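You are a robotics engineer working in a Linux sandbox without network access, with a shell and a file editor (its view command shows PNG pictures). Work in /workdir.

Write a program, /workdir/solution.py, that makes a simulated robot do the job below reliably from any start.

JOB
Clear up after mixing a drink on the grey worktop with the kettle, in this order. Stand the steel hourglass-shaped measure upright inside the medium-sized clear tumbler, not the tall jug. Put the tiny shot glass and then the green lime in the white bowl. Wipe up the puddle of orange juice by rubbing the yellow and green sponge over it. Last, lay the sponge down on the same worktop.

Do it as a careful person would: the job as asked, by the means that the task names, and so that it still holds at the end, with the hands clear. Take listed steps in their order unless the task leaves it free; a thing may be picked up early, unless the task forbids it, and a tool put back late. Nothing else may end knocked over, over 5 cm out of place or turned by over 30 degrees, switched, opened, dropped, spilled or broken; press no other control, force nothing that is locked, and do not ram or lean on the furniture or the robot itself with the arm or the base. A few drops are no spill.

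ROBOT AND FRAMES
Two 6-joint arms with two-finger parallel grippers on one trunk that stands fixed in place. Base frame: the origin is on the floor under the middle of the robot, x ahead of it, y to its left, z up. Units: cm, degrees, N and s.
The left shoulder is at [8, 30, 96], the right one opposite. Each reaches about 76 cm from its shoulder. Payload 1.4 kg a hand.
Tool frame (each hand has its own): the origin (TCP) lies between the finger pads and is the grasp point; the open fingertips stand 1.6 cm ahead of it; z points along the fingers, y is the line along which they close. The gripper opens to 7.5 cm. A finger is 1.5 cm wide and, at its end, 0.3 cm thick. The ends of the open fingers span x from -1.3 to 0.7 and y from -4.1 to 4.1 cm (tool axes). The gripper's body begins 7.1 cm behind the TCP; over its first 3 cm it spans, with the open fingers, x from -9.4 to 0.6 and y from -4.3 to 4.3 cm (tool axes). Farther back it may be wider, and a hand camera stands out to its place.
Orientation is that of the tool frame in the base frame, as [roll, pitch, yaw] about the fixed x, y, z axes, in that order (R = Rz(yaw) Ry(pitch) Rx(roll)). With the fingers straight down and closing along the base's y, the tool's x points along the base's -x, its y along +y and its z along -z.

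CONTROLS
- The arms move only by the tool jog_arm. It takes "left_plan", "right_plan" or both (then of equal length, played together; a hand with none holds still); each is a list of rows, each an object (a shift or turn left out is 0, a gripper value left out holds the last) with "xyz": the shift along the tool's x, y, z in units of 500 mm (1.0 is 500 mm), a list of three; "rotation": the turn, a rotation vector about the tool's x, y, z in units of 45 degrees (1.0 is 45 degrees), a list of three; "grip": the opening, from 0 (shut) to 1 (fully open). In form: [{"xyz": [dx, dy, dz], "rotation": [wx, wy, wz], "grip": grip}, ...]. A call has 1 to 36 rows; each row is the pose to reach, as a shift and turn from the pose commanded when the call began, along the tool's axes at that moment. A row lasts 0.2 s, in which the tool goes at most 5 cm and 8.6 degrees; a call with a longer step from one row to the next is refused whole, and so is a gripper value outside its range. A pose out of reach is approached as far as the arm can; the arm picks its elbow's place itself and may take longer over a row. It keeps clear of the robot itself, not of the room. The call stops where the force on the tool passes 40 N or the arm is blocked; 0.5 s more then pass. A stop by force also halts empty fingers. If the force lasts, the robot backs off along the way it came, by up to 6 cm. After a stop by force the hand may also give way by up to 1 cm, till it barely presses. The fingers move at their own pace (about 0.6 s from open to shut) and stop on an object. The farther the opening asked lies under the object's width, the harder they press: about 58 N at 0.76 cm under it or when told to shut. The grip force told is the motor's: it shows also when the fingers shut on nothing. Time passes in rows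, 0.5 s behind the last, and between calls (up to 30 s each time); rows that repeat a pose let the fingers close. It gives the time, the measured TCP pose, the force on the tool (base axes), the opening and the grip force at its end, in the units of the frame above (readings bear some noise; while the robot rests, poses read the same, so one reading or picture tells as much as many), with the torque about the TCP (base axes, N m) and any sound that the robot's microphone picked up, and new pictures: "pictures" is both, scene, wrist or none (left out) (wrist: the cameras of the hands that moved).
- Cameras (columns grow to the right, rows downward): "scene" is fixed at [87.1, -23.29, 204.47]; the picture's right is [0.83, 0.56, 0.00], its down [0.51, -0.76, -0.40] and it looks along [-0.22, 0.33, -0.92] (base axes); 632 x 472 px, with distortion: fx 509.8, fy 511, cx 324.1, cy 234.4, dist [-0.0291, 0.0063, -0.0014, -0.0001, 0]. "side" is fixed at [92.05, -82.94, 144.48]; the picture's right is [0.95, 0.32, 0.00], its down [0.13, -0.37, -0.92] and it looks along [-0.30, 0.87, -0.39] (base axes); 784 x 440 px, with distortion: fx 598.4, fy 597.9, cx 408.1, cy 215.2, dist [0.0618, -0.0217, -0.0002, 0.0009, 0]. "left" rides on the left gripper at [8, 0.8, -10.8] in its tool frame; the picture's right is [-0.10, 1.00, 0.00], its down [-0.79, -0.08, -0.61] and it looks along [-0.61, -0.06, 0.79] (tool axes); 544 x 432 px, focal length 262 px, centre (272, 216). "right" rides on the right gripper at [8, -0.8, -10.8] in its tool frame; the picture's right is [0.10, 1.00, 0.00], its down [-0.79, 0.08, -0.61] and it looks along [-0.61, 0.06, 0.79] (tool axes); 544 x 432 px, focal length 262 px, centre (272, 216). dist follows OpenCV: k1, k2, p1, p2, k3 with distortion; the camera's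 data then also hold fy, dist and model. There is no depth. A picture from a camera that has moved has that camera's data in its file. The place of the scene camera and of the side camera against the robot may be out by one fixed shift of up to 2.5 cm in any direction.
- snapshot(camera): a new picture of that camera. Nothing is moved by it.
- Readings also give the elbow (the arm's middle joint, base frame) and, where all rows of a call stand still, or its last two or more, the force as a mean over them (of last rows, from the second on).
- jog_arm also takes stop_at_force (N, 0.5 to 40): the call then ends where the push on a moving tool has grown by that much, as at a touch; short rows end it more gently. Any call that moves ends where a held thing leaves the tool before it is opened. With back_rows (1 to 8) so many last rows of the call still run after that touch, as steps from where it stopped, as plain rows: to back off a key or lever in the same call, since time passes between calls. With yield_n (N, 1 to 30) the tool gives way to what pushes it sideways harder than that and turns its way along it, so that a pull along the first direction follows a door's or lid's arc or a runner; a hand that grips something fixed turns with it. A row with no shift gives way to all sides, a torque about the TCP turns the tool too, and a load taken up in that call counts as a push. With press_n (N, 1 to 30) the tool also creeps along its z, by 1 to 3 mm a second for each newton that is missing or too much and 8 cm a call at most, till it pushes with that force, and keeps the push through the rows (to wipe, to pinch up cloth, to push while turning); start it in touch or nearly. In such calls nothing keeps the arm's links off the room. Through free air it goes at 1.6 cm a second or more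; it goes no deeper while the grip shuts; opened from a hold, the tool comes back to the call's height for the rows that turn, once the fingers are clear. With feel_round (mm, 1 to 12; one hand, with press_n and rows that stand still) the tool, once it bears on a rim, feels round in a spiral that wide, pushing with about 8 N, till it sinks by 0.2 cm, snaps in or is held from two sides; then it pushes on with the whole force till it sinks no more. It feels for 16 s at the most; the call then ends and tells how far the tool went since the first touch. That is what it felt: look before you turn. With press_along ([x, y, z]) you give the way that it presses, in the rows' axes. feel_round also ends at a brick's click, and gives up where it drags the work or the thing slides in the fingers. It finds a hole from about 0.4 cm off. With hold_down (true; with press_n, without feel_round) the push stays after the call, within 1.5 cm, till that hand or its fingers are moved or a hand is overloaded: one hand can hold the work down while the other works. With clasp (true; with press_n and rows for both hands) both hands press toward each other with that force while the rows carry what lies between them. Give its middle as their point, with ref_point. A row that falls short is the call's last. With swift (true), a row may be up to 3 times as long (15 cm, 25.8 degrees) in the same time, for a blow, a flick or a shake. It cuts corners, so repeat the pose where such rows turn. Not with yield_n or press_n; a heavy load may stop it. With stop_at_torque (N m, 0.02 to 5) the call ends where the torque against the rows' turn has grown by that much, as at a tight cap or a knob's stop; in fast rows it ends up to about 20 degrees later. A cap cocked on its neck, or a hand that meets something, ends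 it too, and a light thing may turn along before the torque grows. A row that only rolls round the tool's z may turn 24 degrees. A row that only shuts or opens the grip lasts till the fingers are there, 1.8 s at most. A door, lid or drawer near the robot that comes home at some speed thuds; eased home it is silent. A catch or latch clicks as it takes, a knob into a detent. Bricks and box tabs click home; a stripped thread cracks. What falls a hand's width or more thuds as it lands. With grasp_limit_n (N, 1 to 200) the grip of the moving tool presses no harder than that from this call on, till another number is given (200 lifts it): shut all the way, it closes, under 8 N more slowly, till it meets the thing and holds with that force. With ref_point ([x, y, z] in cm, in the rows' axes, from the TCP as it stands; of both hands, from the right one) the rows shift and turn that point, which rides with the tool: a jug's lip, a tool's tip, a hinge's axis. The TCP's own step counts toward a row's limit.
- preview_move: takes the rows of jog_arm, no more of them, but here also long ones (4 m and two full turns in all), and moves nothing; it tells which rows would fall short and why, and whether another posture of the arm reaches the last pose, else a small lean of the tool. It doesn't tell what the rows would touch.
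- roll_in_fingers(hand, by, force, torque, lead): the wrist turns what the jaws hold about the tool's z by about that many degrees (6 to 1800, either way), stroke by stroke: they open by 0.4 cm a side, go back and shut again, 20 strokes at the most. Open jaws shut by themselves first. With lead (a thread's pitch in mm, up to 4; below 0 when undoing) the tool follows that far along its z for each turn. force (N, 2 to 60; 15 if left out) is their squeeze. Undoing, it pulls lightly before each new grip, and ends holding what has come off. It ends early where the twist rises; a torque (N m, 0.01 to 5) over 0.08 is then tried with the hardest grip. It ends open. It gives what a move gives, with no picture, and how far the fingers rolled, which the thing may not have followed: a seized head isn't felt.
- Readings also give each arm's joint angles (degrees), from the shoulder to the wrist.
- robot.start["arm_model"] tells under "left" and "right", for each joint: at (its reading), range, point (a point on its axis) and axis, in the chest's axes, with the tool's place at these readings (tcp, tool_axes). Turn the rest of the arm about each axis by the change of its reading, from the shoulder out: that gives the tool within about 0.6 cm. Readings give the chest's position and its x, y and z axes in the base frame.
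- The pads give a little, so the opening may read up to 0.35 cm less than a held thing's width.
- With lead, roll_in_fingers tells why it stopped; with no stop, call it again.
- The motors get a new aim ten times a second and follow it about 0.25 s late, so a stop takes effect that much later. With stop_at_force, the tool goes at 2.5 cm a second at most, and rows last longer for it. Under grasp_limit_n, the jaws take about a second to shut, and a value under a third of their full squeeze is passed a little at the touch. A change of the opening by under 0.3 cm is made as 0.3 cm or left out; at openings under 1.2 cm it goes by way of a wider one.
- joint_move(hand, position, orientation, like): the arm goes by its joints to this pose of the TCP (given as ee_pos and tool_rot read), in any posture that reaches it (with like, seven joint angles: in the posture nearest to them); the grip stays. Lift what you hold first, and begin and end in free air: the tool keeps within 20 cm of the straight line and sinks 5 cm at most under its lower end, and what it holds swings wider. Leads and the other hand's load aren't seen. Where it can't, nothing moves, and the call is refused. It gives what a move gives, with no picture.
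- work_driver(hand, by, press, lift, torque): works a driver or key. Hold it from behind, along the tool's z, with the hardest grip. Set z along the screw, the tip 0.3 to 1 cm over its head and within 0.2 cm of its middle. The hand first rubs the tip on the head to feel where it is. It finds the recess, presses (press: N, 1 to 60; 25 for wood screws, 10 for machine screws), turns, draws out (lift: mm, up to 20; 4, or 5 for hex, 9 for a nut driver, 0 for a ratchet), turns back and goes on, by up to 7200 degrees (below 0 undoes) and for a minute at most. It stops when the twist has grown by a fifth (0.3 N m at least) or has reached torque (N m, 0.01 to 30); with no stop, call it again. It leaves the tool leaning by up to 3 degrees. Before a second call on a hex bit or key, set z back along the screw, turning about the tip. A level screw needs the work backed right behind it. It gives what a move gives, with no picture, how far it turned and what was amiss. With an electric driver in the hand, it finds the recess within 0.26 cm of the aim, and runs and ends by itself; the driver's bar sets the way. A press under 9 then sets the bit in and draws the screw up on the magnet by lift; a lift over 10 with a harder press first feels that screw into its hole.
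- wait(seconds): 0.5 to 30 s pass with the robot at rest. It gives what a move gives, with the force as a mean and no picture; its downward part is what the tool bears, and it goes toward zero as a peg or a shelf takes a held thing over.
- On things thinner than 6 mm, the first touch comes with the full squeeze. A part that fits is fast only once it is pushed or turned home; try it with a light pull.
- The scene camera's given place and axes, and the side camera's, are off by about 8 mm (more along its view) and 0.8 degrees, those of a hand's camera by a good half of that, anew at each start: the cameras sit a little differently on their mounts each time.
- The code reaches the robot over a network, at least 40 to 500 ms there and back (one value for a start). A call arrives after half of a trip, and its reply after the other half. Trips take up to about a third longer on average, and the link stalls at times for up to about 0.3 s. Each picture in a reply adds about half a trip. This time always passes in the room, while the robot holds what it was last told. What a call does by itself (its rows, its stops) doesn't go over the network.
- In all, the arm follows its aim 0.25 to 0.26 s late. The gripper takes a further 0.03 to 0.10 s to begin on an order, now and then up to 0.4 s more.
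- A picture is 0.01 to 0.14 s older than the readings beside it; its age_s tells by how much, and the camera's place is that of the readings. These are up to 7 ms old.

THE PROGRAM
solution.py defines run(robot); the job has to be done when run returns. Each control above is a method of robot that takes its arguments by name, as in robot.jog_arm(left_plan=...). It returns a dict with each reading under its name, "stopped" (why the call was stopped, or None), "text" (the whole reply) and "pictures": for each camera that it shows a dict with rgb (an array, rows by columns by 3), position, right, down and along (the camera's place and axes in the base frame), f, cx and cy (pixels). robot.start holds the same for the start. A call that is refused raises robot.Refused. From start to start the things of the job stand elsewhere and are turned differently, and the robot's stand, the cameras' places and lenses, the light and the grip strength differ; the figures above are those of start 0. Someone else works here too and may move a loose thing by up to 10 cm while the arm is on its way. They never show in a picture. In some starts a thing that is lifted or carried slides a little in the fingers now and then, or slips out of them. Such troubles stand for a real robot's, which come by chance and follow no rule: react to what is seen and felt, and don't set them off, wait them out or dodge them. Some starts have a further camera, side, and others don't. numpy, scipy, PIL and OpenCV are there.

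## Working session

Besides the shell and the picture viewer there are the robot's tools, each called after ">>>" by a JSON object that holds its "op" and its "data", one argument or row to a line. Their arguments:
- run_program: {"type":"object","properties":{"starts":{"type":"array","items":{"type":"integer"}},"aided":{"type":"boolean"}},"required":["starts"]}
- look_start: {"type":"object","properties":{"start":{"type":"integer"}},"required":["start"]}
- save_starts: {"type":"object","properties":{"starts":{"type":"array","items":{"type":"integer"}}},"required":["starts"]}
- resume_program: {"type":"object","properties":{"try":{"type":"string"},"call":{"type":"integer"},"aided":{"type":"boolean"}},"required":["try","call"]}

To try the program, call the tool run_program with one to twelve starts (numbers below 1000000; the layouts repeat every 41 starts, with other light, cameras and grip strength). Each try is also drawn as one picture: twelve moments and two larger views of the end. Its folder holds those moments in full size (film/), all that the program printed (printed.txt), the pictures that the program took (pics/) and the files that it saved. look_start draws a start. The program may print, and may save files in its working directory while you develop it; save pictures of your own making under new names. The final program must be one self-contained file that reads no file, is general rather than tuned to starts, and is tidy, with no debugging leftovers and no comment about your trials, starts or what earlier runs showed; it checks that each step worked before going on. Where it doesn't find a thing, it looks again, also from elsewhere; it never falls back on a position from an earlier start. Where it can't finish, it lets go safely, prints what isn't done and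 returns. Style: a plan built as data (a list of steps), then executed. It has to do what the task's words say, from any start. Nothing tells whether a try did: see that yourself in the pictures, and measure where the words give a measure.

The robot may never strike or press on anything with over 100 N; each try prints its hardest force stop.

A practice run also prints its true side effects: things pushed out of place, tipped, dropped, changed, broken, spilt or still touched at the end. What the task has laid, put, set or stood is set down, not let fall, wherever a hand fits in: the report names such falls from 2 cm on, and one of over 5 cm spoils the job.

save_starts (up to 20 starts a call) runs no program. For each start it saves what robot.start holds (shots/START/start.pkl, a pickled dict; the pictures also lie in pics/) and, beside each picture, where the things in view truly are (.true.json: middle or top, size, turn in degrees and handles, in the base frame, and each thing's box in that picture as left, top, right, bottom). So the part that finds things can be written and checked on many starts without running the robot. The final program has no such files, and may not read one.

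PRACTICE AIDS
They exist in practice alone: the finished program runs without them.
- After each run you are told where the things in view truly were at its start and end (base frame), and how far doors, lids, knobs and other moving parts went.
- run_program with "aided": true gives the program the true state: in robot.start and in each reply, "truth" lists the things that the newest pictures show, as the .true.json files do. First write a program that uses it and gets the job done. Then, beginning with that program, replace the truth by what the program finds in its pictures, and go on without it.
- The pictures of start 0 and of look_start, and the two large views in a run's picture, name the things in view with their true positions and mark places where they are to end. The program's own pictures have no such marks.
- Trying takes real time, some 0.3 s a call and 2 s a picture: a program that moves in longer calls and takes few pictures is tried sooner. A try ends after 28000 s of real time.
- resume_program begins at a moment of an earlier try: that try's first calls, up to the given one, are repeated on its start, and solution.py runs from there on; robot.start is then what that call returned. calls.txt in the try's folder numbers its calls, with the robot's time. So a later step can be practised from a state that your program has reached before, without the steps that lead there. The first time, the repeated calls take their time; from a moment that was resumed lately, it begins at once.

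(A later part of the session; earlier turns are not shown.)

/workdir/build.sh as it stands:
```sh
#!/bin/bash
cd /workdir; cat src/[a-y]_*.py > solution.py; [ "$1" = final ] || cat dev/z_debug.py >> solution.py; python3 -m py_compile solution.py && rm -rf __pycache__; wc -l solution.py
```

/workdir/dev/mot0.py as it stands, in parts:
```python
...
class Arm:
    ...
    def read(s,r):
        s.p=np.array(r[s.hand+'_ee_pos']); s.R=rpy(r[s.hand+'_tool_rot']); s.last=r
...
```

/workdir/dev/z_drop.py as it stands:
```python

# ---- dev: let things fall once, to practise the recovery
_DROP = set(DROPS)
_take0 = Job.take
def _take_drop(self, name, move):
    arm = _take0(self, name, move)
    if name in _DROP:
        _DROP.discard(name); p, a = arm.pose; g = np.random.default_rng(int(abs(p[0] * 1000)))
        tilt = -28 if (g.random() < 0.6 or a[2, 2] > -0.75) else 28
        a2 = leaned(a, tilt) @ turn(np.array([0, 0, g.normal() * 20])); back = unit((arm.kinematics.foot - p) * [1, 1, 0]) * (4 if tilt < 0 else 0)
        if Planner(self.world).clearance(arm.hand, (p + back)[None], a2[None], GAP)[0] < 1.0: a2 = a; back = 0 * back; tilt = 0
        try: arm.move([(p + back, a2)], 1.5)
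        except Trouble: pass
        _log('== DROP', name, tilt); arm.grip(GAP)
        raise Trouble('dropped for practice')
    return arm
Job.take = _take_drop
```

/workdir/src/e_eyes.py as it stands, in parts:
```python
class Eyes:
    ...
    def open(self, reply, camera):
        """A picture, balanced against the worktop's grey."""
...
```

```bash
cd /workdir; sed -n 1,108p src/b_pictures.py; sed -n 194,270p src/b_pictures.py; cat src/c_overhead.py
```

```text
# ---------------------------------------------------------------------------------------- pictures

class Lens:
    """A camera's place, axes and optics."""

    def __init__(self, picture):
        self.place = np.array(picture["position"], float)
        axes = np.array([picture["right"], picture["down"], picture["along"]], float).T
        self.axes = Rotation.from_matrix(axes).as_matrix()
        self.focal = np.array([picture["f"], picture.get("fy", picture["f"])])
        self.centre = np.array([picture["cx"], picture["cy"]]) - 0.5
        self.dist = np.array(picture.get("dist", np.zeros(5)), float)

    def at(self, place, axes):
        lens = copy.copy(self)
        lens.place, lens.axes = place, axes
        return lens

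    def depth(self, points):
        return (points - self.place) @ self.axes[:, 2]

    def project(self, points):
        local = (points - self.place) @ self.axes
        flat = np.clip(local[..., :2] / np.maximum(local[..., 2:], 0.1), -3, 3)
        if self.dist.any():
            k1, k2, p1, p2, k3 = self.dist
            x, y = flat[..., 0], flat[..., 1]
            r2 = x * x + y * y
            gain = 1 + r2 * (k1 + r2 * (k2 + r2 * k3))
            flat = np.stack([x * gain + 2 * p1 * x * y + p2 * (r2 + 2 * x * x),
                             y * gain + p1 * (r2 + 2 * y * y) + 2 * p2 * x * y], -1)
        return flat * self.focal + self.centre


def sample(image, pixels):
    """Interpolated image values at an array of pixels."""
    flat = np.asarray(pixels, np.float32).reshape(-1, 2)
    rows = np.pad(flat, ((0, -len(flat) % 512), (0, 0))).reshape(-1, 512, 2)
    values = cv2.remap(image, rows, None, cv2.INTER_LINEAR, borderMode=cv2.BORDER_REPLICATE)
    return values.reshape((-1,) + image.shape[2:])[:len(flat)].reshape(pixels.shape[:-1] + image.shape[2:])


def blur(image, sigma):
    return cv2.GaussianBlur(image, (0, 0), sigma)


def disc(radius):
    return cv2.getStructuringElement(cv2.MORPH_ELLIPSE, (2 * radius + 1, 2 * radius + 1))


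class View:
    """One picture with the readings beside it, and its brightness and colour maps."""

    def __init__(self, reply, camera):
        picture = reply["pictures"][camera]
        self.camera, self.reply, self.lens = camera, reply, Lens(picture)
        self.log = np.log(np.asarray(picture["rgb"], np.float32) + 6)
        self.size = np.array(self.log.shape[1::-1])
        self.maps, self.slopes = {}, {}

    def balance(self, pixels):
        """Express brightness and colours against the grey found at these pixels."""
        pixels = pixels[self.shows(pixels)]
        red, green, blue = np.moveaxis(self.log, -1, 0)
        raw = np.stack([self.log.mean(-1), red - green, blue - green], -1)
        grey = np.median(sample(raw, pixels) if len(pixels) > 30 else raw[::8, ::8].reshape(-1, 3), 0)
        light, red, blue = np.moveaxis(raw - grey, -1, 0)
        lit = np.clip(light + 2.0, 0, 0.6) / 0.6
        self.maps = {
            "light": np.ascontiguousarray(light),
            "lime": lit * np.clip(-blue / 1.1 - 3 * np.maximum(red, 0) - 2 * np.maximum(0.5 * blue - red, 0), 0, 1),
            "green": lit * np.clip((0.16 * blue - red) / 0.5, 0, 1),
            "orange": lit * np.clip((red + 0.3 * blue) / 0.14, 0, 1) * np.clip(-blue / 0.1, 0, 1),
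            "cream": lit * np.clip(-blue / 0.14, 0, 1) * np.clip((blue + 0.55) / 0.2, 0, 1),
        }
        self.slopes = {}

    def shows(self, pixels, margin=3):
        return ((pixels > margin) & (pixels < self.size - 1 - margin)).all(-1)

    def slope(self, name):
        """Gradient of a map; for 'glass', the structure tensor of the brightness."""
        if name not in self.slopes:
            image = blur(self.maps["light"], 0.6) if name == "glass" else blur(self.maps[name], 0.9)
            gx, gy = cv2.Sobel(image, -1, 1, 0) / 8, cv2.Sobel(image, -1, 0, 1) / 8
            self.slopes[name] = (blur(np.dstack([gx * gx - gy * gy, 2 * gx * gy, gx * gx + gy * gy]), 1.0)
                                 if name == "glass" else np.dstack([gx, gy]))
        return self.slopes[name]

    def edge(self, kind, pixels, normals):
        """Strength (1 is a fair edge) of an edge of this kind, across these outward normals."""
        nx, ny = normals[..., 0], normals[..., 1]
        if kind == "outer":                  # the outermost among the edges in glass or bright steel
            here, *beyond = (np.tanh(self.edge("glass", pixels + step * normals, normals) / 2) for step in (0, 4, 7))
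            return 3 * (here - 0.65 * np.maximum(np.max(beyond, 0), 0))
        if kind == "glass":
            tensor = sample(self.slope("glass"), pixels)
            across = tensor[..., 0] * (nx * nx - ny * ny) + tensor[..., 1] * 2 * nx * ny
            return (np.sqrt(np.maximum(tensor[..., 2] + across, 0) / 2)
                    - np.sqrt(np.maximum(tensor[..., 2] - across, 0) / 2)) / 0.012
        name, scale = {"bright": ("light", -0.03), "dark": ("light", 0.04)}.get(kind, (kind, -0.08))
        slope = sample(self.slope(name), pixels)
        return (slope[..., 0] * nx + slope[..., 1] * ny) / scale


# ------------------------------------------------------------------------------------------ things

@dataclass

def toppled(name, point, yaw):
    """A round thing on its side, its middle over a point of what it lies on and its rim toward `yaw`."""
    (_, foot), (height, rim) = PROFILES[name][0], PROFILES[name][-1]
    axes = attitude(yaw, 90 + np.degrees(np.arctan2(rim - foot, height)))
    return Thing(name, point + UP * (foot + rim) / 2 - axes[:, 2] * height / 2, axes)


@lru_cache(None)
def section(name):
    """Distances to a round thing, by height (from 10 cm below it) and radius, in steps of 0.5 mm."""
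    inner = HOLLOWS.get(name, PROFILES[name][-1:])
    polygon = np.array([(0, 0)] + PROFILES[name] + inner[::-1] + [(inner[0][0], 0)])
    body = cv2.fillPoly(np.zeros((900, 400), np.uint8), [np.int32(np.round((polygon[:, ::-1] + [0, 10]) * 20))], 1)
    outside, inside = (cv2.distanceTransform(mask, cv2.DIST_L2, cv2.DIST_MASK_PRECISE) for mask in (1 - body, body))
    return (outside - inside) / 20


def sponge_border(eye):
    """The border of the green pad: its lower edge on the sides that face the eye."""
    points, out = [], []
    for normal, count in (([1, 0, 0], 7), ([-1, 0, 0], 7), ([0, 1, 0], 10), ([0, -1, 0], 10)):
        along, middle = np.cross(UP, normal) * (SPONGE - 0.8), normal * SPONGE
        height = 2 * SPONGE[2] - (SPONGE_PAD if (eye - middle) @ normal > 0 else 0.1)
        points.append(middle + UP * height + np.linspace(-1, 1, count)[:, None] * along)
        out.append(np.tile(normal, (count, 1)))
    return np.vstack(points), np.cross(UP, np.vstack(out)), np.vstack(out)


def lime_border(eye):
    sight = (eye - UP * LIME[2]) / LIME
    near = 1 / np.linalg.norm(sight)
    u = unit(np.cross(sight, [1, 0.3, 0]) + np.cross(sight, UP) * 3)
    out = compass(round_angles(48)) @ np.array([u, np.cross(unit(sight), u), 0 * u])
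    points = unit(sight) * near + out * np.sqrt(max(1 - near ** 2, 0))
    return points * LIME + UP * LIME[2], np.cross(unit(sight), out) * LIME, out * LIME


def round_edges(name, eye):
    profile = np.array(PROFILES[name])
    height, radius = profile[-1]
    slope = (eye[2] - height) / np.hypot(*eye[:2])
    spokes = compass(round_angles(48 if radius > 3 else 32))
    if eye[2] < height:                      # from below, only the near side of the rim shows
        spokes = compass(bearing(eye) + np.linspace(-70, 70, 20))
    side_kind = "glass" if name == "tumbler" else "outer"
    dark = slope > {"measure": 0.25, "shot glass": 1.5}.get(name, np.inf)
    kind = "bright" if name == "bowl" else "dark" if dark else side_kind
    radius -= 0.1 * (name == "tumbler")
    edges = [(kind, spokes * radius + UP * height, np.cross(UP, spokes), spokes + 20 * UP * (eye[2] < height))]
    if slope < 1.5 and name != "bowl":
        z = np.linspace(0.6, height - 0.4, 12)
        r = np.interp(z, *profile.T)
        flare = (np.interp(z + 0.05, *profile.T) - r) / 0.05
        cosine = (r + flare * (eye[2] - z)) / np.hypot(*eye[:2])
        z, r, flare, cosine = (v[abs(cosine) < 0.95, None] for v in (z, r, flare, cosine))
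        for side in (-1, 1):
            out = compass(bearing(eye) + side * np.degrees(np.arccos(cosine[:, 0])))
            edges.append((side_kind, out * r + UP * z, out * flare + UP, out))
        out = compass(bearing(eye) + (np.linspace(-55, 55, 16) if eye[2] > 0 else np.linspace(100, 260, 20)))
        edges.append((side_kind, out * profile[0, 1], np.cross(UP, out), out - UP))
    return edges


def finger_outline(gap):
    """The fingers' edges in the tool frame, in the form of Thing.outline."""
    edges = []
    for side in (-1, 1):
        corners = (FINGER_EDGE + [0, gap / 2, 0]) * [1, side, 1]
        points = np.vstack([a + (b - a) * (np.arange(n)[:, None] + 0.5) / n
                            for a, b, n in zip(corners, corners[1:], (6, 6, 2, 5, 4, 5))])
        tangents = np.repeat(unit(np.diff(corners, axis=0)), (6, 6, 2, 5, 4, 5), axis=0)
        edges.append(("dark", points, tangents, points - [-0.3, side * (gap / 2 + 0.15), -3.0]))
    return edges


@lru_cache(None)
# ------------------------------------------------------------------------- finding things from above

class Overhead:
    """A picture redrawn as a plan of the worktop, and the finders that work on such plans."""

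    STEP = 0.25
    MARGIN = 3.0

    def __init__(self, view, lens, worktop):
        self.view, self.lens, self.worktop = view, lens, worktop
        self.xs = np.arange(-self.MARGIN, WORKTOP[0], self.STEP)
        self.ys = np.arange(-WORKTOP[1] - self.MARGIN, 0, self.STEP)
        self.cells = worktop.world(grid(self.xs, self.ys, [0])).reshape(len(self.xs), len(self.ys), 3)

    def plan(self, name, height):
        return sample(self.view.maps[name], self.lens.project(self.cells + UP * height))

    def circles(self, name, height, radii, count=24):
        """For each direction in turn, plans of the values that lie at these radii from each cell."""
        fine = self.STEP / 2
        pad = int(max(radii) / fine) + 2
        xs, ys = (v[0] + fine * np.arange(-pad, 2 * len(v) + pad) for v in (self.xs, self.ys))
        pixels = self.lens.project(self.worktop.world(grid(xs[::4], ys[::4], [height])))
        pixels = pixels.reshape(len(xs[::4]), len(ys[::4]), 2).astype(np.float32)
        pixels = cv2.warpAffine(pixels, np.eye(2, 3) * 4, (len(ys), len(xs)), borderMode=cv2.BORDER_REPLICATE)
        plan = cv2.remap(self.view.maps[name], pixels, None, cv2.INTER_CUBIC, borderMode=cv2.BORDER_REPLICATE)
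        for spoke in compass(round_angles(count)):
            shifts = pad + np.round(np.outer(radii, spoke[:2]) / fine).astype(int)
            yield [plan[i:i + 2 * len(self.xs):2, j:j + 2 * len(self.ys):2] for i, j in shifts]

    def ring_scores(self, name, base=0.0):
        """How well each cell does as the middle of a round thing whose foot stands `base` high."""
        height = base + PROFILES[name][-1][0]

        def mean(values):
            total = count = 0
            for count, value in enumerate(values, 1):
                total = total + np.clip(value, -1, 1)
            return total / count

        if name == "tumbler":
            return mean((np.minimum(a, c) - b) / 0.06 for a, b, c in self.circles("light", height, (3.3, 3.85, 4.4)))
        if name == "shot glass":
            return mean((np.minimum(a, d) - np.minimum(b, c)) / 0.15
                        for a, b, c, d in self.circles("light", height, (1.2, 1.95, 2.15, 2.85)))
        if name == "measure":
            step = mean((b - a) / 0.4 for a, b in self.circles("light", height, (1.65, 2.6)))
            plan = self.plan("light", height)
            dark = cv2.erode(blur(plan, 2), disc(5))
            glint = cv2.dilate(cv2.morphologyEx(self.plan("light", height - 3), cv2.MORPH_TOPHAT, disc(6)), disc(4))
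            return 0.5 * step + 0.25 * np.clip(-dark / 0.4 - 1.5, -1, 1) + 0.25 * np.clip(glint / 0.4 - 1, -1, 1)
        if name == "bowl":
            return mean(np.minimum(b - c, a + 0.15) / 0.15 for a, b, c in self.circles("light", height, (5, 7.1, 7.9)))
        if name == "mug":
            cream = mean(2 * a - 1 for a, in self.circles("cream", height, (3.4,)))
            return (cream + mean((b - a) / 0.15 for a, b in self.circles("light", height, (2.9, 3.7)))) / 2
        ring = mean(np.clip(np.minimum(b - a - 0.2, -0.9 - a) / 0.3, 0, 1)
                    for a, b in self.circles("light", 2.3, (8.4, 9.4), 48))
        return ring + mean((-0.4 - a) / 0.3 for a, in self.circles("light", height, (4.5,))) / 2 - 0.5

    def best_ring(self, name, free, shunned, base=0.0):
        """The likeliest foot of a round thing among the `free` cells, and its score."""
        own = self.worktop.own(self.cells)
        free = free & (own[..., 0] > 1) & (own[..., 0] < WORKTOP[0] - 8) & (own[..., 1] > -WORKTOP[1] - 1) & (own[..., 1] < -2)
        scores = np.where(free, blur(self.ring_scores(name, base), 0.6), -1)
        for foot in shunned:
            scores[apart(self.cells, foot) < 3] -= 0.25
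        best = np.unravel_index(scores.argmax(), scores.shape)
        return self.cells[best] + UP * base, float(scores[best])

    def darkened(self, earlier, free):
        """The `free` cells, some way apart, that have darkened since an earlier picture; the most darkened first."""
        change = blur(sample(earlier.maps["light"] - self.view.maps["light"], self.lens.project(self.cells + 2 * UP)), 5) * free
        while change.max() > 0.05:
            cell = self.cells[np.unravel_index(change.argmax(), change.shape)]
            change[apart(self.cells, cell) < 4] = 0
            yield cell

    def handle_yaw(self, name, foot):
        """The direction in which the mug's or the kettle's handle stands out."""
        yaws = round_angles(72)
        spots = {"mug": [(0, 6.6, z) for z in (3.5, 5, 6.5, 8)],
                 "kettle": [(0, 11.7, z) for z in (9, 13, 17)] + [(SWITCH, r, 4) for r in (10.5, 11, 11.5)]}[name]
        pixels = self.lens.project(np.stack([foot + compass(yaws + a) * r + UP * z for a, r, z in spots], 1))
        if name == "mug":
            values = sample(self.view.maps["cream"], pixels)
        else:
            values = np.clip(-sample(self.view.maps["light"], pixels), 0, 0.8)
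        beside = np.maximum(np.roll(values, 3, 0), np.roll(values, -3, 0))
        return yaws[(values - 0.7 * beside).mean(1).argmax()]

    def blobs(self, colour, height, level=0.5):
        """Patches of a colour, largest first, as (area, cells, border)."""
        mask = (blur(self.plan(colour, height), 0.7) > level).astype(np.uint8)
        found = []
        for contour in cv2.findContours(mask, cv2.RETR_EXTERNAL, cv2.CHAIN_APPROX_NONE)[0]:
            filled = cv2.drawContours(np.zeros_like(mask), [contour], 0, 1, -1) > 0
            found.append((filled.sum() * self.STEP ** 2, self.cells[filled],
                          self.cells[contour[:, 0, 1], contour[:, 0, 0]]))
        return sorted(found, key=lambda blob: -blob[0])

    def find_blob(self, name, base=0.0):
        """The foot and the long direction of the lime or the sponge, or None."""
        colour, height, low, high = {"lime": ("lime", LIME[2], 12, 32), "sponge": ("green", 2 * SPONGE[2], 30, 70)}[name]
        for area, cells, _ in self.blobs(colour, base + height):
            if low < area < high:
                long = np.linalg.eigh(np.cov(cells[:, :2].T))[1][:, 1]
                return cells.mean(0) + UP * base, bearing(long)
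        return None

    def find_puddle(self):
        """The middle of the puddle and its border (anticlockwise, about the middle), or None."""
        for area, cells, border in self.blobs("orange", 0.0)[:1]:
            if area > 5:
                middle = cells.mean(0)
                border = sum(np.roll(border - middle, k, 0) for k in (-1, 0, 1)) / 3
                if np.cross(border, np.roll(border, -1, 0))[:, 2].sum() < 0:
                    border = border[::-1]
                out = np.cross(unit(np.roll(border, -2, 0) - np.roll(border, 2, 0)), UP)
                return middle, (border + out * self.STEP / 2)[::2]
        return None


def find_worktop(view, lens):
    """The worktop's front corner at the wall and its turn, from its front, back and side edges."""
    depth, width = WORKTOP

    def strength(points, out):
        pixels = lens.project(points)
        edge = view.edge("bright", pixels, unit(lens.project(points + out) - pixels))
        return (edge / (1 + abs(edge)) * view.shows(pixels)).mean(-1)

    best = (-np.inf,)
    fronts, sides = np.arange(22, 65, 0.25), np.arange(20, 85, 0.25)
    for yaw in np.arange(-8, 8.1, 0.5):
        axes = turn(UP * yaw)
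        lines = grid(fronts, np.linspace(-15, 30, 30), [TOP]).reshape(len(fronts), -1, 3) @ axes.T
        x = strength(lines, -axes[:, 0]) + strength(lines + depth * axes[:, 0], axes[:, 0])
        front = fronts[x.argmax()]
        lines = grid(sides, front + np.linspace(2, 0.6 * depth, 24), [TOP])[:, [1, 0, 2]]
        y = strength(lines.reshape(len(sides), -1, 3) @ axes.T, axes[:, 1])
        y += 0.3 * (sides - sides[0]) / np.ptp(sides)
        if x.max() + y.max() > best[0]:
            best = (x.max() + y.max(), axes @ [front, sides[y.argmax()], TOP], yaw)
    return best[1:]
```

```bash
cd /workdir; ./build.sh; echo "DROPS=['measure','lime']" >> solution.py; cat dev/z_drop.py >> solution.py; python3 -m py_compile solution.py
```

```text
2038 solution.py
```

>>> {"op": "run_program", "data": {
  "starts": [2,5,9,13,17,23]
}}

```text
start 2: the program ran to its end; ended at 441 s after 190 calls; force stops 0; side effects: none; picture: runs/029_start2/film.png
truly, at the start (base frame, cm): spirit measure middle [43.9, 14.8, 95.4], turned 17.0 degrees; tumbler top [54.2, 14.9, 92.5], turned -2.0 degrees; shot glass middle [63.2, 7.2, 94.0], turned -153.0 degrees; cereal bowl middle [59.0, -15.0, 94.4], turned 0.0 degrees; lime middle [51.9, 5.6, 93.4]; sponge middle [40.6, -27.4, 92.6]; left wet bar worktop top [65.8, 8.1, 91.0], turned -90.0 degrees; mug middle [48.0, 33.0, 95.7], turned -160.0 degrees; whisky tumbler middle [54.2, 14.9, 95.4], turned -2.0 degrees; kettle switch middle [61.3, 25.3, 94.8], turned to 0.0 degrees (shut 0.0, open 14.0); top wet bar drawer middle [59.5, 13.8, 78.7], slid to 0.0 (shut 0.0, open 47.5); second wet bar drawer middle [59.5, 13.8, 64.1], slid to 0.0 (shut 0.0, open 47.5); kettle base middle [71.0, 30.8, 92.1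], turned -90.0 degrees; kettle middle [71.0, 27.7, 102.4], turned -90.0 degrees
truly, at the end (base frame, cm): spirit measure middle [55.3, 14.6, 96.9], turned 9.0 degrees; tumbler top [54.2, 14.9, 92.5], turned -2.0 degrees; shot glass middle [60.8, -14.8, 94.8], turned 172.0 degrees; cereal bowl middle [59.0, -15.0, 94.4], turned 0.0 degrees; lime middle [56.1, -15.7, 94.8]; sponge middle [44.1, -21.3, 92.6]; left wet bar worktop top [65.8, 8.1, 91.0], turned -90.0 degrees; mug middle [48.0, 33.0, 95.7], turned -160.0 degrees; whisky tumbler middle [54.2, 14.9, 95.4], turned -2.0 degrees; kettle switch middle [61.3, 25.3, 94.8], turned to 0.0 degrees (shut 0.0, open 14.0); kettle lid middle [71.1, 30.5, 112.5], turned to -0.0 degrees (shut 0.0, open 82.0)
truly, parts that move: kettle switch turns from 0 (shut) to 14 (open) degrees: 0 at the start, 0 to 0 on the way, 0 at the end; top wet bar drawer slides from 0 (shut) to 475 (open) mm: 0 at the start, 0 to 0 on the way, 0 at the end; second wet bar drawer slides from 0 (shut) to 475 (open) mm: 0 at the start, 0 to 0 on the way, 0 at the end; kettle lid turns from 0 (shut) to 82 (open) degrees: -0 at the start, -0 to -0 on the way, -0 at the end
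stand the measure in the tumbler: dropped for practice
put the lime in the bowl: dropped for practice

start 5: the program ran to its end; ended at 372 s after 163 calls; force stops 0; side effects: none; picture: runs/029_start5/film.png
truly, at the start (base frame, cm): spirit measure middle [60.6, 31.1, 95.4], turned 121.0 degrees; tumbler top [77.9, 17.8, 92.5], turned -117.0 degrees; shot glass middle [65.8, 7.7, 94.0], turned 73.0 degrees; cereal bowl middle [69.0, -5.0, 94.4], turned 0.0 degrees; lime middle [64.0, 19.0, 93.4]; sponge middle [48.8, -17.9, 92.6]; left wet bar worktop top [75.8, 18.1, 91.0], turned -90.0 degrees; mug middle [58.0, 43.0, 95.7], turned -160.0 degrees
truly, at the end (base frame, cm): spirit measure middle [77.5, 18.4, 96.9], turned 93.0 degrees; tumbler top [77.9, 17.8, 92.5], turned -117.0 degrees; shot glass middle [70.6, -5.1, 94.9], turned 54.0 degrees; cereal bowl middle [68.7, -5.1, 94.4], turned -4.0 degrees; lime middle [66.0, -5.2, 94.4]; sponge middle [54.3, -11.1, 92.6]; left wet bar worktop top [75.8, 18.1, 91.0], turned -90.0 degrees; mug middle [58.0, 43.0, 95.7], turned -160.0 degrees
truly, parts that move: kettle switch turns from 0 (shut) to 14 (open) degrees: 0 at the start, 0 to 0 on the way, 0 at the end; kettle lid turns from 0 (shut) to 82 (open) degrees: -0 at the start, -0 to -0 on the way, -0 at the end; top wet bar drawer slides from 0 (shut) to 475 (open) mm: 0 at the start, 0 to 0 on the way, 0 at the end; second wet bar drawer slides from 0 (shut) to 475 (open) mm: 0 at the start, 0 to 0 on the way, 0 at the end
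stand the measure in the tumbler: dropped for practice
put the lime in the bowl: dropped for practice

start 9: the program ran to its end; ended at 514 s after 207 calls; force stops 0; side effects: lime on the floor; sponge was laid on the spill, not wiped over it; picture: runs/029_start9/film.png
truly, at the start (base frame, cm): spirit measure middle [59.0, 24.6, 95.4], turned 114.0 degrees; tumbler top [77.7, 16.8, 92.5], turned -25.0 degrees; shot glass middle [65.0, 6.3, 94.0], turned -12.0 degrees; cereal bowl middle [69.0, -5.0, 94.4], turned 0.0 degrees; lime middle [49.5, 16.9, 93.4]; sponge middle [51.1, -14.8, 92.6]; left wet bar worktop top [75.8, 18.1, 91.0], turned -90.0 degrees; mug middle [58.0, 43.0, 95.7], turned -160.0 degrees; top wet bar drawer middle [69.5, 23.8, 78.7], slid to 0.0 (shut 0.0, open 47.5); kettle switch middle [71.3, 35.3, 94.8], turned to 0.0 degrees (shut 0.0, open 14.0); second wet bar drawer middle [69.5, 23.8, 64.1], slid to 0.0 (shut 0.0, open 47.5); whisky tumbler middle [77.7, 16.8, 95.4], turned -25.0 degrees; kettle base middle [81.0, 40.8, 92.1], turned -90.0 degrees; kettle middle [81.0, 37.7, 102.4], turned -90.0 degrees
truly, at the end (base frame, cm): spirit measure middle [78.1, 16.8, 96.9], turned 101.0 degrees; tumbler top [77.7, 16.8, 92.5], turned -25.0 degrees; shot glass middle [70.2, -5.7, 94.8], turned -21.0 degrees; cereal bowl middle [69.0, -5.0, 94.4], turned 0.0 degrees; lime middle [-21.5, 55.1, 2.3]; sponge middle [51.1, -14.8, 92.6]; left wet bar worktop top [75.8, 18.1, 91.0], turned -90.0 degrees; mug middle [58.0, 43.0, 95.7], turned -160.0 degrees
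truly, parts that move: top wet bar drawer slides from 0 (shut) to 475 (open) mm: 0 at the start, 0 to 0 on the way, 0 at the end; kettle switch turns from 0 (shut) to 14 (open) degrees: 0 at the start, 0 to 0 on the way, 0 at the end; second wet bar drawer slides from 0 (shut) to 475 (open) mm: 0 at the start, 0 to 0 on the way, 0 at the end; kettle lid turns from 0 (shut) to 82 (open) degrees: -0 at the start, -0 to -0 on the way, -0 at the end
stand the measure in the tumbler: dropped for practice
put the lime in the bowl: dropped for practice
put the lime in the bowl: the lime is not to be seen
put the lime in the bowl: the lime is not to be seen
put the lime in the bowl: the lime is not to be seen
put the lime in the bowl: the lime is not to be seen
put the lime in the bowl: the lime is not to be seen
put the lime in the bowl: the lime is not to be seen
put the lime in the bowl: the lime is not to be seen
put the lime in the bowl: the lime is not to be seen
put the lime in the bowl: the lime is not to be seen
Not done: put the lime in the bowl
Not done: wipe up the puddle
Not done: lay the sponge on the worktop

start 13: the program ran to its end; ended at 449 s after 169 calls; force stops 0; side effects: jigger on the floor; sponge was laid on the spill, not wiped over it; picture: runs/029_start13/film.png
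truly, at the start (base frame, cm): spirit measure middle [44.8, 13.2, 95.4], turned 153.0 degrees; tumbler top [68.0, 2.0, 92.5], turned -157.0 degrees; shot glass middle [55.0, 4.3, 94.0], turned -5.0 degrees; cereal bowl middle [58.9, -21.1, 94.4], turned -101.0 degrees; lime middle [45.2, 1.1, 93.4]; sponge middle [43.6, -28.6, 92.6]; left wet bar worktop top [65.8, 3.1, 91.0], turned -90.0 degrees; mug middle [48.0, 28.0, 95.7], turned -160.0 degrees; kettle switch middle [61.3, 20.3, 94.8], turned to 0.0 degrees (shut 0.0, open 14.0); top wet bar drawer middle [59.5, 8.8, 78.7], slid to 0.0 (shut 0.0, open 47.5); kettle base middle [71.0, 25.8, 92.1], turned -90.0 degrees; second wet bar drawer middle [59.5, 8.8, 64.1], slid to 0.0 (shut 0.0, open 47.5); kettle middle [71.0, 22.7, 102.4], turned -90.0 degrees; whisky tumbler middle [68.0, 2.0, 95.4], turned -157.0 degrees
truly, at the end (base frame, cm): spirit measure middle [33.2, 15.6, 2.0], turned 98.0 degrees; tumbler top [68.0, 2.0, 92.5], turned -157.0 degrees; shot glass middle [55.0, 4.3, 94.0], turned -5.0 degrees; cereal bowl middle [58.9, -21.1, 94.4], turned -101.0 degrees; lime middle [45.2, 1.1, 93.4]; sponge middle [43.6, -28.6, 92.6]; left wet bar worktop top [65.8, 3.1, 91.0], turned -90.0 degrees; mug middle [48.0, 28.0, 95.7], turned -160.0 degrees; kettle switch middle [61.3, 20.3, 94.8], turned to 0.0 degrees (shut 0.0, open 14.0); kettle lid middle [71.1, 25.5, 112.5], turned to -0.0 degrees (shut 0.0, open 82.0)
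truly, parts that move: kettle switch turns from 0 (shut) to 14 (open) degrees: 0 at the start, 0 to 0 on the way, 0 at the end; top wet bar drawer slides from 0 (shut) to 475 (open) mm: 0 at the start, 0 to 0 on the way, 0 at the end; second wet bar drawer slides from 0 (shut) to 475 (open) mm: 0 at the start, 0 to 0 on the way, 0 at the end; kettle lid turns from 0 (shut) to 82 (open) degrees: -0 at the start, -0 to -0 on the way, -0 at the end
stand the measure in the tumbler: dropped for practice
stand the measure in the tumbler: the measure is not to be seen
stand the measure in the tumbler: the measure is not to be seen
stand the measure in the tumbler: the measure is not to be seen
stand the measure in the tumbler: the measure is not to be seen
stand the measure in the tumbler: the fingers did not close on the measure
stand the measure in the tumbler: the fingers did not close on the measure
stand the measure in the tumbler: the measure lies out of reach
stand the measure in the tumbler: the measure lies out of reach
stand the measure in the tumbler: the measure lies out of reach
Not done: stand the measure in the tumbler
Not done: put the shot glass in the bowl
Not done: put the lime in the bowl
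Not done: wipe up the puddle
Not done: lay the sponge on the worktop

start 17: the program ran to its end; ended at 486 s after 213 calls; force stops 0; side effects: none; picture: runs/029_start17/film.png
truly, at the start (base frame, cm): spirit measure middle [53.5, -0.3, 95.4], turned 2.0 degrees; tumbler top [62.8, 4.6, 92.5], turned 137.0 degrees; shot glass middle [54.5, -7.2, 94.0], turned -5.0 degrees; cereal bowl middle [59.0, -20.0, 94.4], turned 0.0 degrees; lime middle [45.1, -0.5, 93.4]; sponge middle [42.3, -31.1, 92.6]; left wet bar worktop top [65.8, 3.1, 91.0], turned -90.0 degrees; mug middle [48.0, 28.0, 95.7], turned -160.0 degrees; kettle switch middle [61.3, 20.3, 94.8], turned to 0.0 degrees (shut 0.0, open 14.0); top wet bar drawer middle [59.5, 8.8, 78.7], slid to 0.0 (shut 0.0, open 47.5); whisky tumbler middle [62.8, 4.6, 95.4], turned 137.0 degrees; second wet bar drawer middle [59.5, 8.8, 64.1], slid to 0.0 (shut 0.0, open 47.5); kettle base middle [71.0, 25.8, 92.1], turned -90.0 degrees; kettle middle [71.0, 22.7, 102.4], turned -90.0 degrees
truly, at the end (base frame, cm): spirit measure middle [63.4, 4.6, 96.9], turned -31.0 degrees; tumbler top [62.8, 4.6, 92.5], turned 138.0 degrees; shot glass middle [57.1, -20.0, 94.9], turned -20.0 degrees; cereal bowl middle [59.1, -20.0, 94.4], turned 0.0 degrees; lime middle [61.8, -20.0, 94.5]; sponge middle [43.7, -26.3, 92.6]; left wet bar worktop top [65.8, 3.1, 91.0], turned -90.0 degrees; mug middle [48.0, 28.0, 95.7], turned -160.0 degrees; kettle switch middle [61.3, 20.3, 94.8], turned to 0.0 degrees (shut 0.0, open 14.0); kettle lid middle [71.1, 25.5, 112.5], turned to -0.0 degrees (shut 0.0, open 82.0)
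truly, parts that move: kettle switch turns from 0 (shut) to 14 (open) degrees: 0 at the start, 0 to 0 on the way, 0 at the end; top wet bar drawer slides from 0 (shut) to 475 (open) mm: 0 at the start, 0 to 0 on the way, 0 at the end; second wet bar drawer slides from 0 (shut) to 475 (open) mm: 0 at the start, 0 to 0 on the way, 0 at the end; kettle lid turns from 0 (shut) to 82 (open) degrees: -0 at the start, -0 to -0 on the way, -0 at the end
stand the measure in the tumbler: dropped for practice
stand the measure in the tumbler: the fingers did not close on the measure
put the lime in the bowl: dropped for practice

start 23: the program ran to its end; ended at 435 s after 186 calls; force stops 0; side effects: none; picture: runs/029_start23/film.png
truly, at the start (base frame, cm): spirit measure middle [56.2, 16.1, 95.4], turned -92.0 degrees; tumbler top [64.2, 7.0, 92.5], turned -92.0 degrees; shot glass middle [54.2, 2.2, 94.0], turned -151.0 degrees; cereal bowl middle [59.0, -15.0, 94.4], turned 0.0 degrees; lime middle [45.2, 7.5, 93.4]; sponge middle [43.4, -22.2, 92.6]; left wet bar worktop top [65.8, 8.1, 91.0], turned -90.0 degrees; mug middle [48.0, 33.0, 95.7], turned -160.0 degrees; kettle switch middle [61.3, 25.3, 94.8], turned to 0.0 degrees (shut 0.0, open 14.0); top wet bar drawer middle [59.5, 13.8, 78.7], slid to 0.0 (shut 0.0, open 47.5); whisky tumbler middle [64.2, 7.0, 95.4], turned -92.0 degrees; second wet bar drawer middle [59.5, 13.8, 64.1], slid to 0.0 (shut 0.0, open 47.5); kettle base middle [71.0, 30.8, 92.1], turned -90.0 degrees; kettle middle [71.0, 27.7, 102.4], turned -90.0 degrees
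truly, at the end (base frame, cm): spirit measure middle [64.3, 6.9, 96.9], turned -154.0 degrees; tumbler top [64.2, 7.0, 92.5], turned -92.0 degrees; shot glass middle [57.2, -15.0, 94.8], turned 176.0 degrees; cereal bowl middle [59.0, -15.0, 94.4], turned 0.0 degrees; lime middle [61.8, -14.1, 94.8]; sponge middle [43.8, -21.2, 92.6]; left wet bar worktop top [65.8, 8.1, 91.0], turned -90.0 degrees; mug middle [48.0, 33.0, 95.7], turned -160.0 degrees; kettle switch middle [61.3, 25.3, 94.8], turned to 0.0 degrees (shut 0.0, open 14.0); kettle lid middle [71.1, 30.5, 112.5], turned to -0.0 degrees (shut 0.0, open 82.0)
truly, parts that move: kettle switch turns from 0 (shut) to 14 (open) degrees: 0 at the start, 0 to 0 on the way, 0 at the end; top wet bar drawer slides from 0 (shut) to 475 (open) mm: 0 at the start, 0 to 0 on the way, 0 at the end; second wet bar drawer slides from 0 (shut) to 475 (open) mm: 0 at the start, 0 to 0 on the way, 0 at the end; kettle lid turns from 0 (shut) to 82 (open) degrees: -0 at the start, -0 to -0 on the way, -0 at the end
stand the measure in the tumbler: dropped for practice
put the lime in the bowl: dropped for practice
```

```bash
cd /workdir; for s in 2 5 9 13 17 23; do echo "--- $s"; grep -E "DROP|TOPPLED|raise_up|TROUBLE|SOUND|FIND .*-> \w" runs/029_start$s/log.txt | grep -v kettle | cut -c1-150 | head -24; done
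```

```text
--- 2
== DROP measure -28
!! TROUBLE dropped for practice
  #14 scene FIND ['bowl', 'measure'] -> mea[73.0 20.8 91.0] 
  #17 scene TOPPLED measure [38.5 22.4 93.0] yaw 76  mea>[37.4 18.1 92.9]
== raise_up measure
== DROP lime -28
!! TROUBLE dropped for practice
  #52 scene FIND ['bowl', 'lime'] -> lim[47.6 -1.1 91.0] 
--- 5
== DROP measure -28
!! TROUBLE dropped for practice
  #13 scene FIND ['measure'] -> mea[48.8 29.7 91.0] 
  #16 scene TOPPLED measure [48.8 29.7 95.4] yaw 0 
== DROP lime -28
!! TROUBLE dropped for practice
  #38 scene FIND ['lime'] -> lim[53.9 22.0 91.0] 
--- 9
== DROP measure -28
!! TROUBLE dropped for practice
  #13 scene FIND ['measure'] -> mea[49.3 28.3 91.0] 
  #16 scene TOPPLED measure [48.8 27.9 95.4] yaw 0 
== DROP lime -28
   SOUND heard: thud
!! TROUBLE dropped for practice
   SOUND heard: thud
!! TROUBLE the lime is not to be seen
!! TROUBLE the lime is not to be seen
!! TROUBLE the lime is not to be seen
!! TROUBLE the lime is not to be seen
!! TROUBLE the lime is not to be seen
!! TROUBLE the lime is not to be seen
!! TROUBLE the lime is not to be seen
!! TROUBLE the lime is not to be seen
!! TROUBLE the lime is not to be seen
--- 13
== DROP measure -28
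!! TROUBLE dropped for practice
   SOUND heard: thud
  #13 scene FIND ['measure'] -> mea[62.8 18.1 91.0] 
  #18 scene TOPPLED measure none 
!! TROUBLE the measure is not to be seen
  #20 scene FIND ['measure'] -> mea[67.4 14.3 91.0]  mea>[67.4 14.3 91.0]
  #25 scene TOPPLED measure none 
!! TROUBLE the measure is not to be seen
  #27 scene FIND ['measure'] -> mea[79.0 19.2 91.0]  mea>[79.0 19.2 91.0]
  #32 scene TOPPLED measure none 
!! TROUBLE the measure is not to be seen
  #34 scene FIND ['measure'] -> mea[65.9 37.2 91.0]  mea>[65.9 37.2 91.0]
  #39 scene TOPPLED measure none 
!! TROUBLE the measure is not to be seen
  #43 left FIND ['measure'] -> mea[42.3 -17.1 91.0]  J[2.2 -0.0 -0.2 0.1 0.3 -0.1] mea>[42.3 -17.1 91.0]
  #47 scene TOPPLED measure [46.1 -14.9 95.4] yaw 0 
!! TROUBLE the fingers did not close on the measure
  #63 scene TOPPLED measure [38.4 42.2 93.0] yaw -121  mea>[40.6 45.9 92.9]
== raise_up measure
!! TROUBLE the fingers did not close on the measure
  #79 scene TOPPLED measure [38.9 43.0 93.0] yaw -122 
== raise_up measure
!! TROUBLE the measure lies out of reach
--- 17
== DROP measure -28
!! TROUBLE dropped for practice
  #13 scene FIND ['measure'] -> mea[79.1 21.1 91.0] 
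  #18 scene TOPPLED measure [47.5 6.1 93.0] yaw -29  mea>[43.7 8.2 92.9]
== raise_up measure
!! TROUBLE the fingers did not close on the measure
  #26 scene TOPPLED measure [47.8 5.8 93.0] yaw -28 
== raise_up measure
== DROP lime 28
!! TROUBLE dropped for practice
  #56 scene FIND ['lime'] -> lim[53.9 2.2 91.0] 
--- 23
== DROP measure -28
!! TROUBLE dropped for practice
  #13 scene FIND ['measure'] -> mea[73.2 20.5 91.0] 
  #16 scene TOPPLED measure [50.7 21.1 93.0] yaw 47  mea>[47.8 17.9 92.9]
== raise_up measure
== DROP lime -28
!! TROUBLE dropped for practice
  #48 scene FIND ['lime'] -> lim[39.6 2.6 91.0] 
```

```bash
cd /workdir; awk 'length>120{print FILENAME": "FNR": "length}' src/*.py; python3 -m pyflakes --version 2>/dev/null; cat src/[a-y]_*.py > /tmp/all.py; python3 - <<'E'
import ast,re
src=open('/tmp/all.py').read(); tree=ast.parse(src)
names=set()
for n in ast.walk(tree):
    if isinstance(n,(ast.FunctionDef,ast.ClassDef)): names.add(n.name)
    if isinstance(n,ast.Assign):
        for t in n.targets:
            for x in ast.walk(t):
                if isinstance(x,ast.Name): names.add(x.id)
                if isinstance(x,ast.Attribute): names.add(x.attr)
for n in sorted(names):
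    if len(re.findall(r'\b'+re.escape(n)+r'\b',src))<2: print('unused',n)
# unused locals
for f in ast.walk(tree):
    if isinstance(f,ast.FunctionDef):
        st={x.id for x in ast.walk(f) if isinstance(x,ast.Name) and isinstance(x.ctx,ast.Store)}|{a.arg for a in f.args.args}
        ld={x.id for x in ast.walk(f) if isinstance(x,ast.Name) and isinstance(x.ctx,ast.Load)}
        u=st-ld-{'_','self'}
        if u: print(f.name,u)
E
cat /tmp/sub.py
```

```text
src/a_base.py: 159: 126
src/c_overhead.py: 64: 127
src/c_overhead.py: 73: 128
src/c_overhead.py: 104: 121
src/d_world.py: 29: 122
src/d_world.py: 90: 122
src/d_world.py: 176: 127
src/d_world.py: 197: 124
src/e_eyes.py: 70: 128
src/e_eyes.py: 99: 128
src/e_eyes.py: 100: 121
src/f_planner.py: 98: 125
src/f_planner.py: 99: 125
src/f_planner.py: 136: 125
src/f_planner.py: 198: 121
src/f_planner.py: 231: 122
src/h_job.py: 7: 128
src/h_job.py: 57: 124
src/h_job.py: 213: 126
src/h_job.py: 338: 125
unused run
find_worktop {'width'}
all_found {'name'}
is_dry {'name'}
def sub(f,a,b):
    f='/workdir/src/'+f; s=open(f).read(); assert s.count(a)==1,(f,a,s.count(a)); open(f,'w').write(s.replace(a,b))
```

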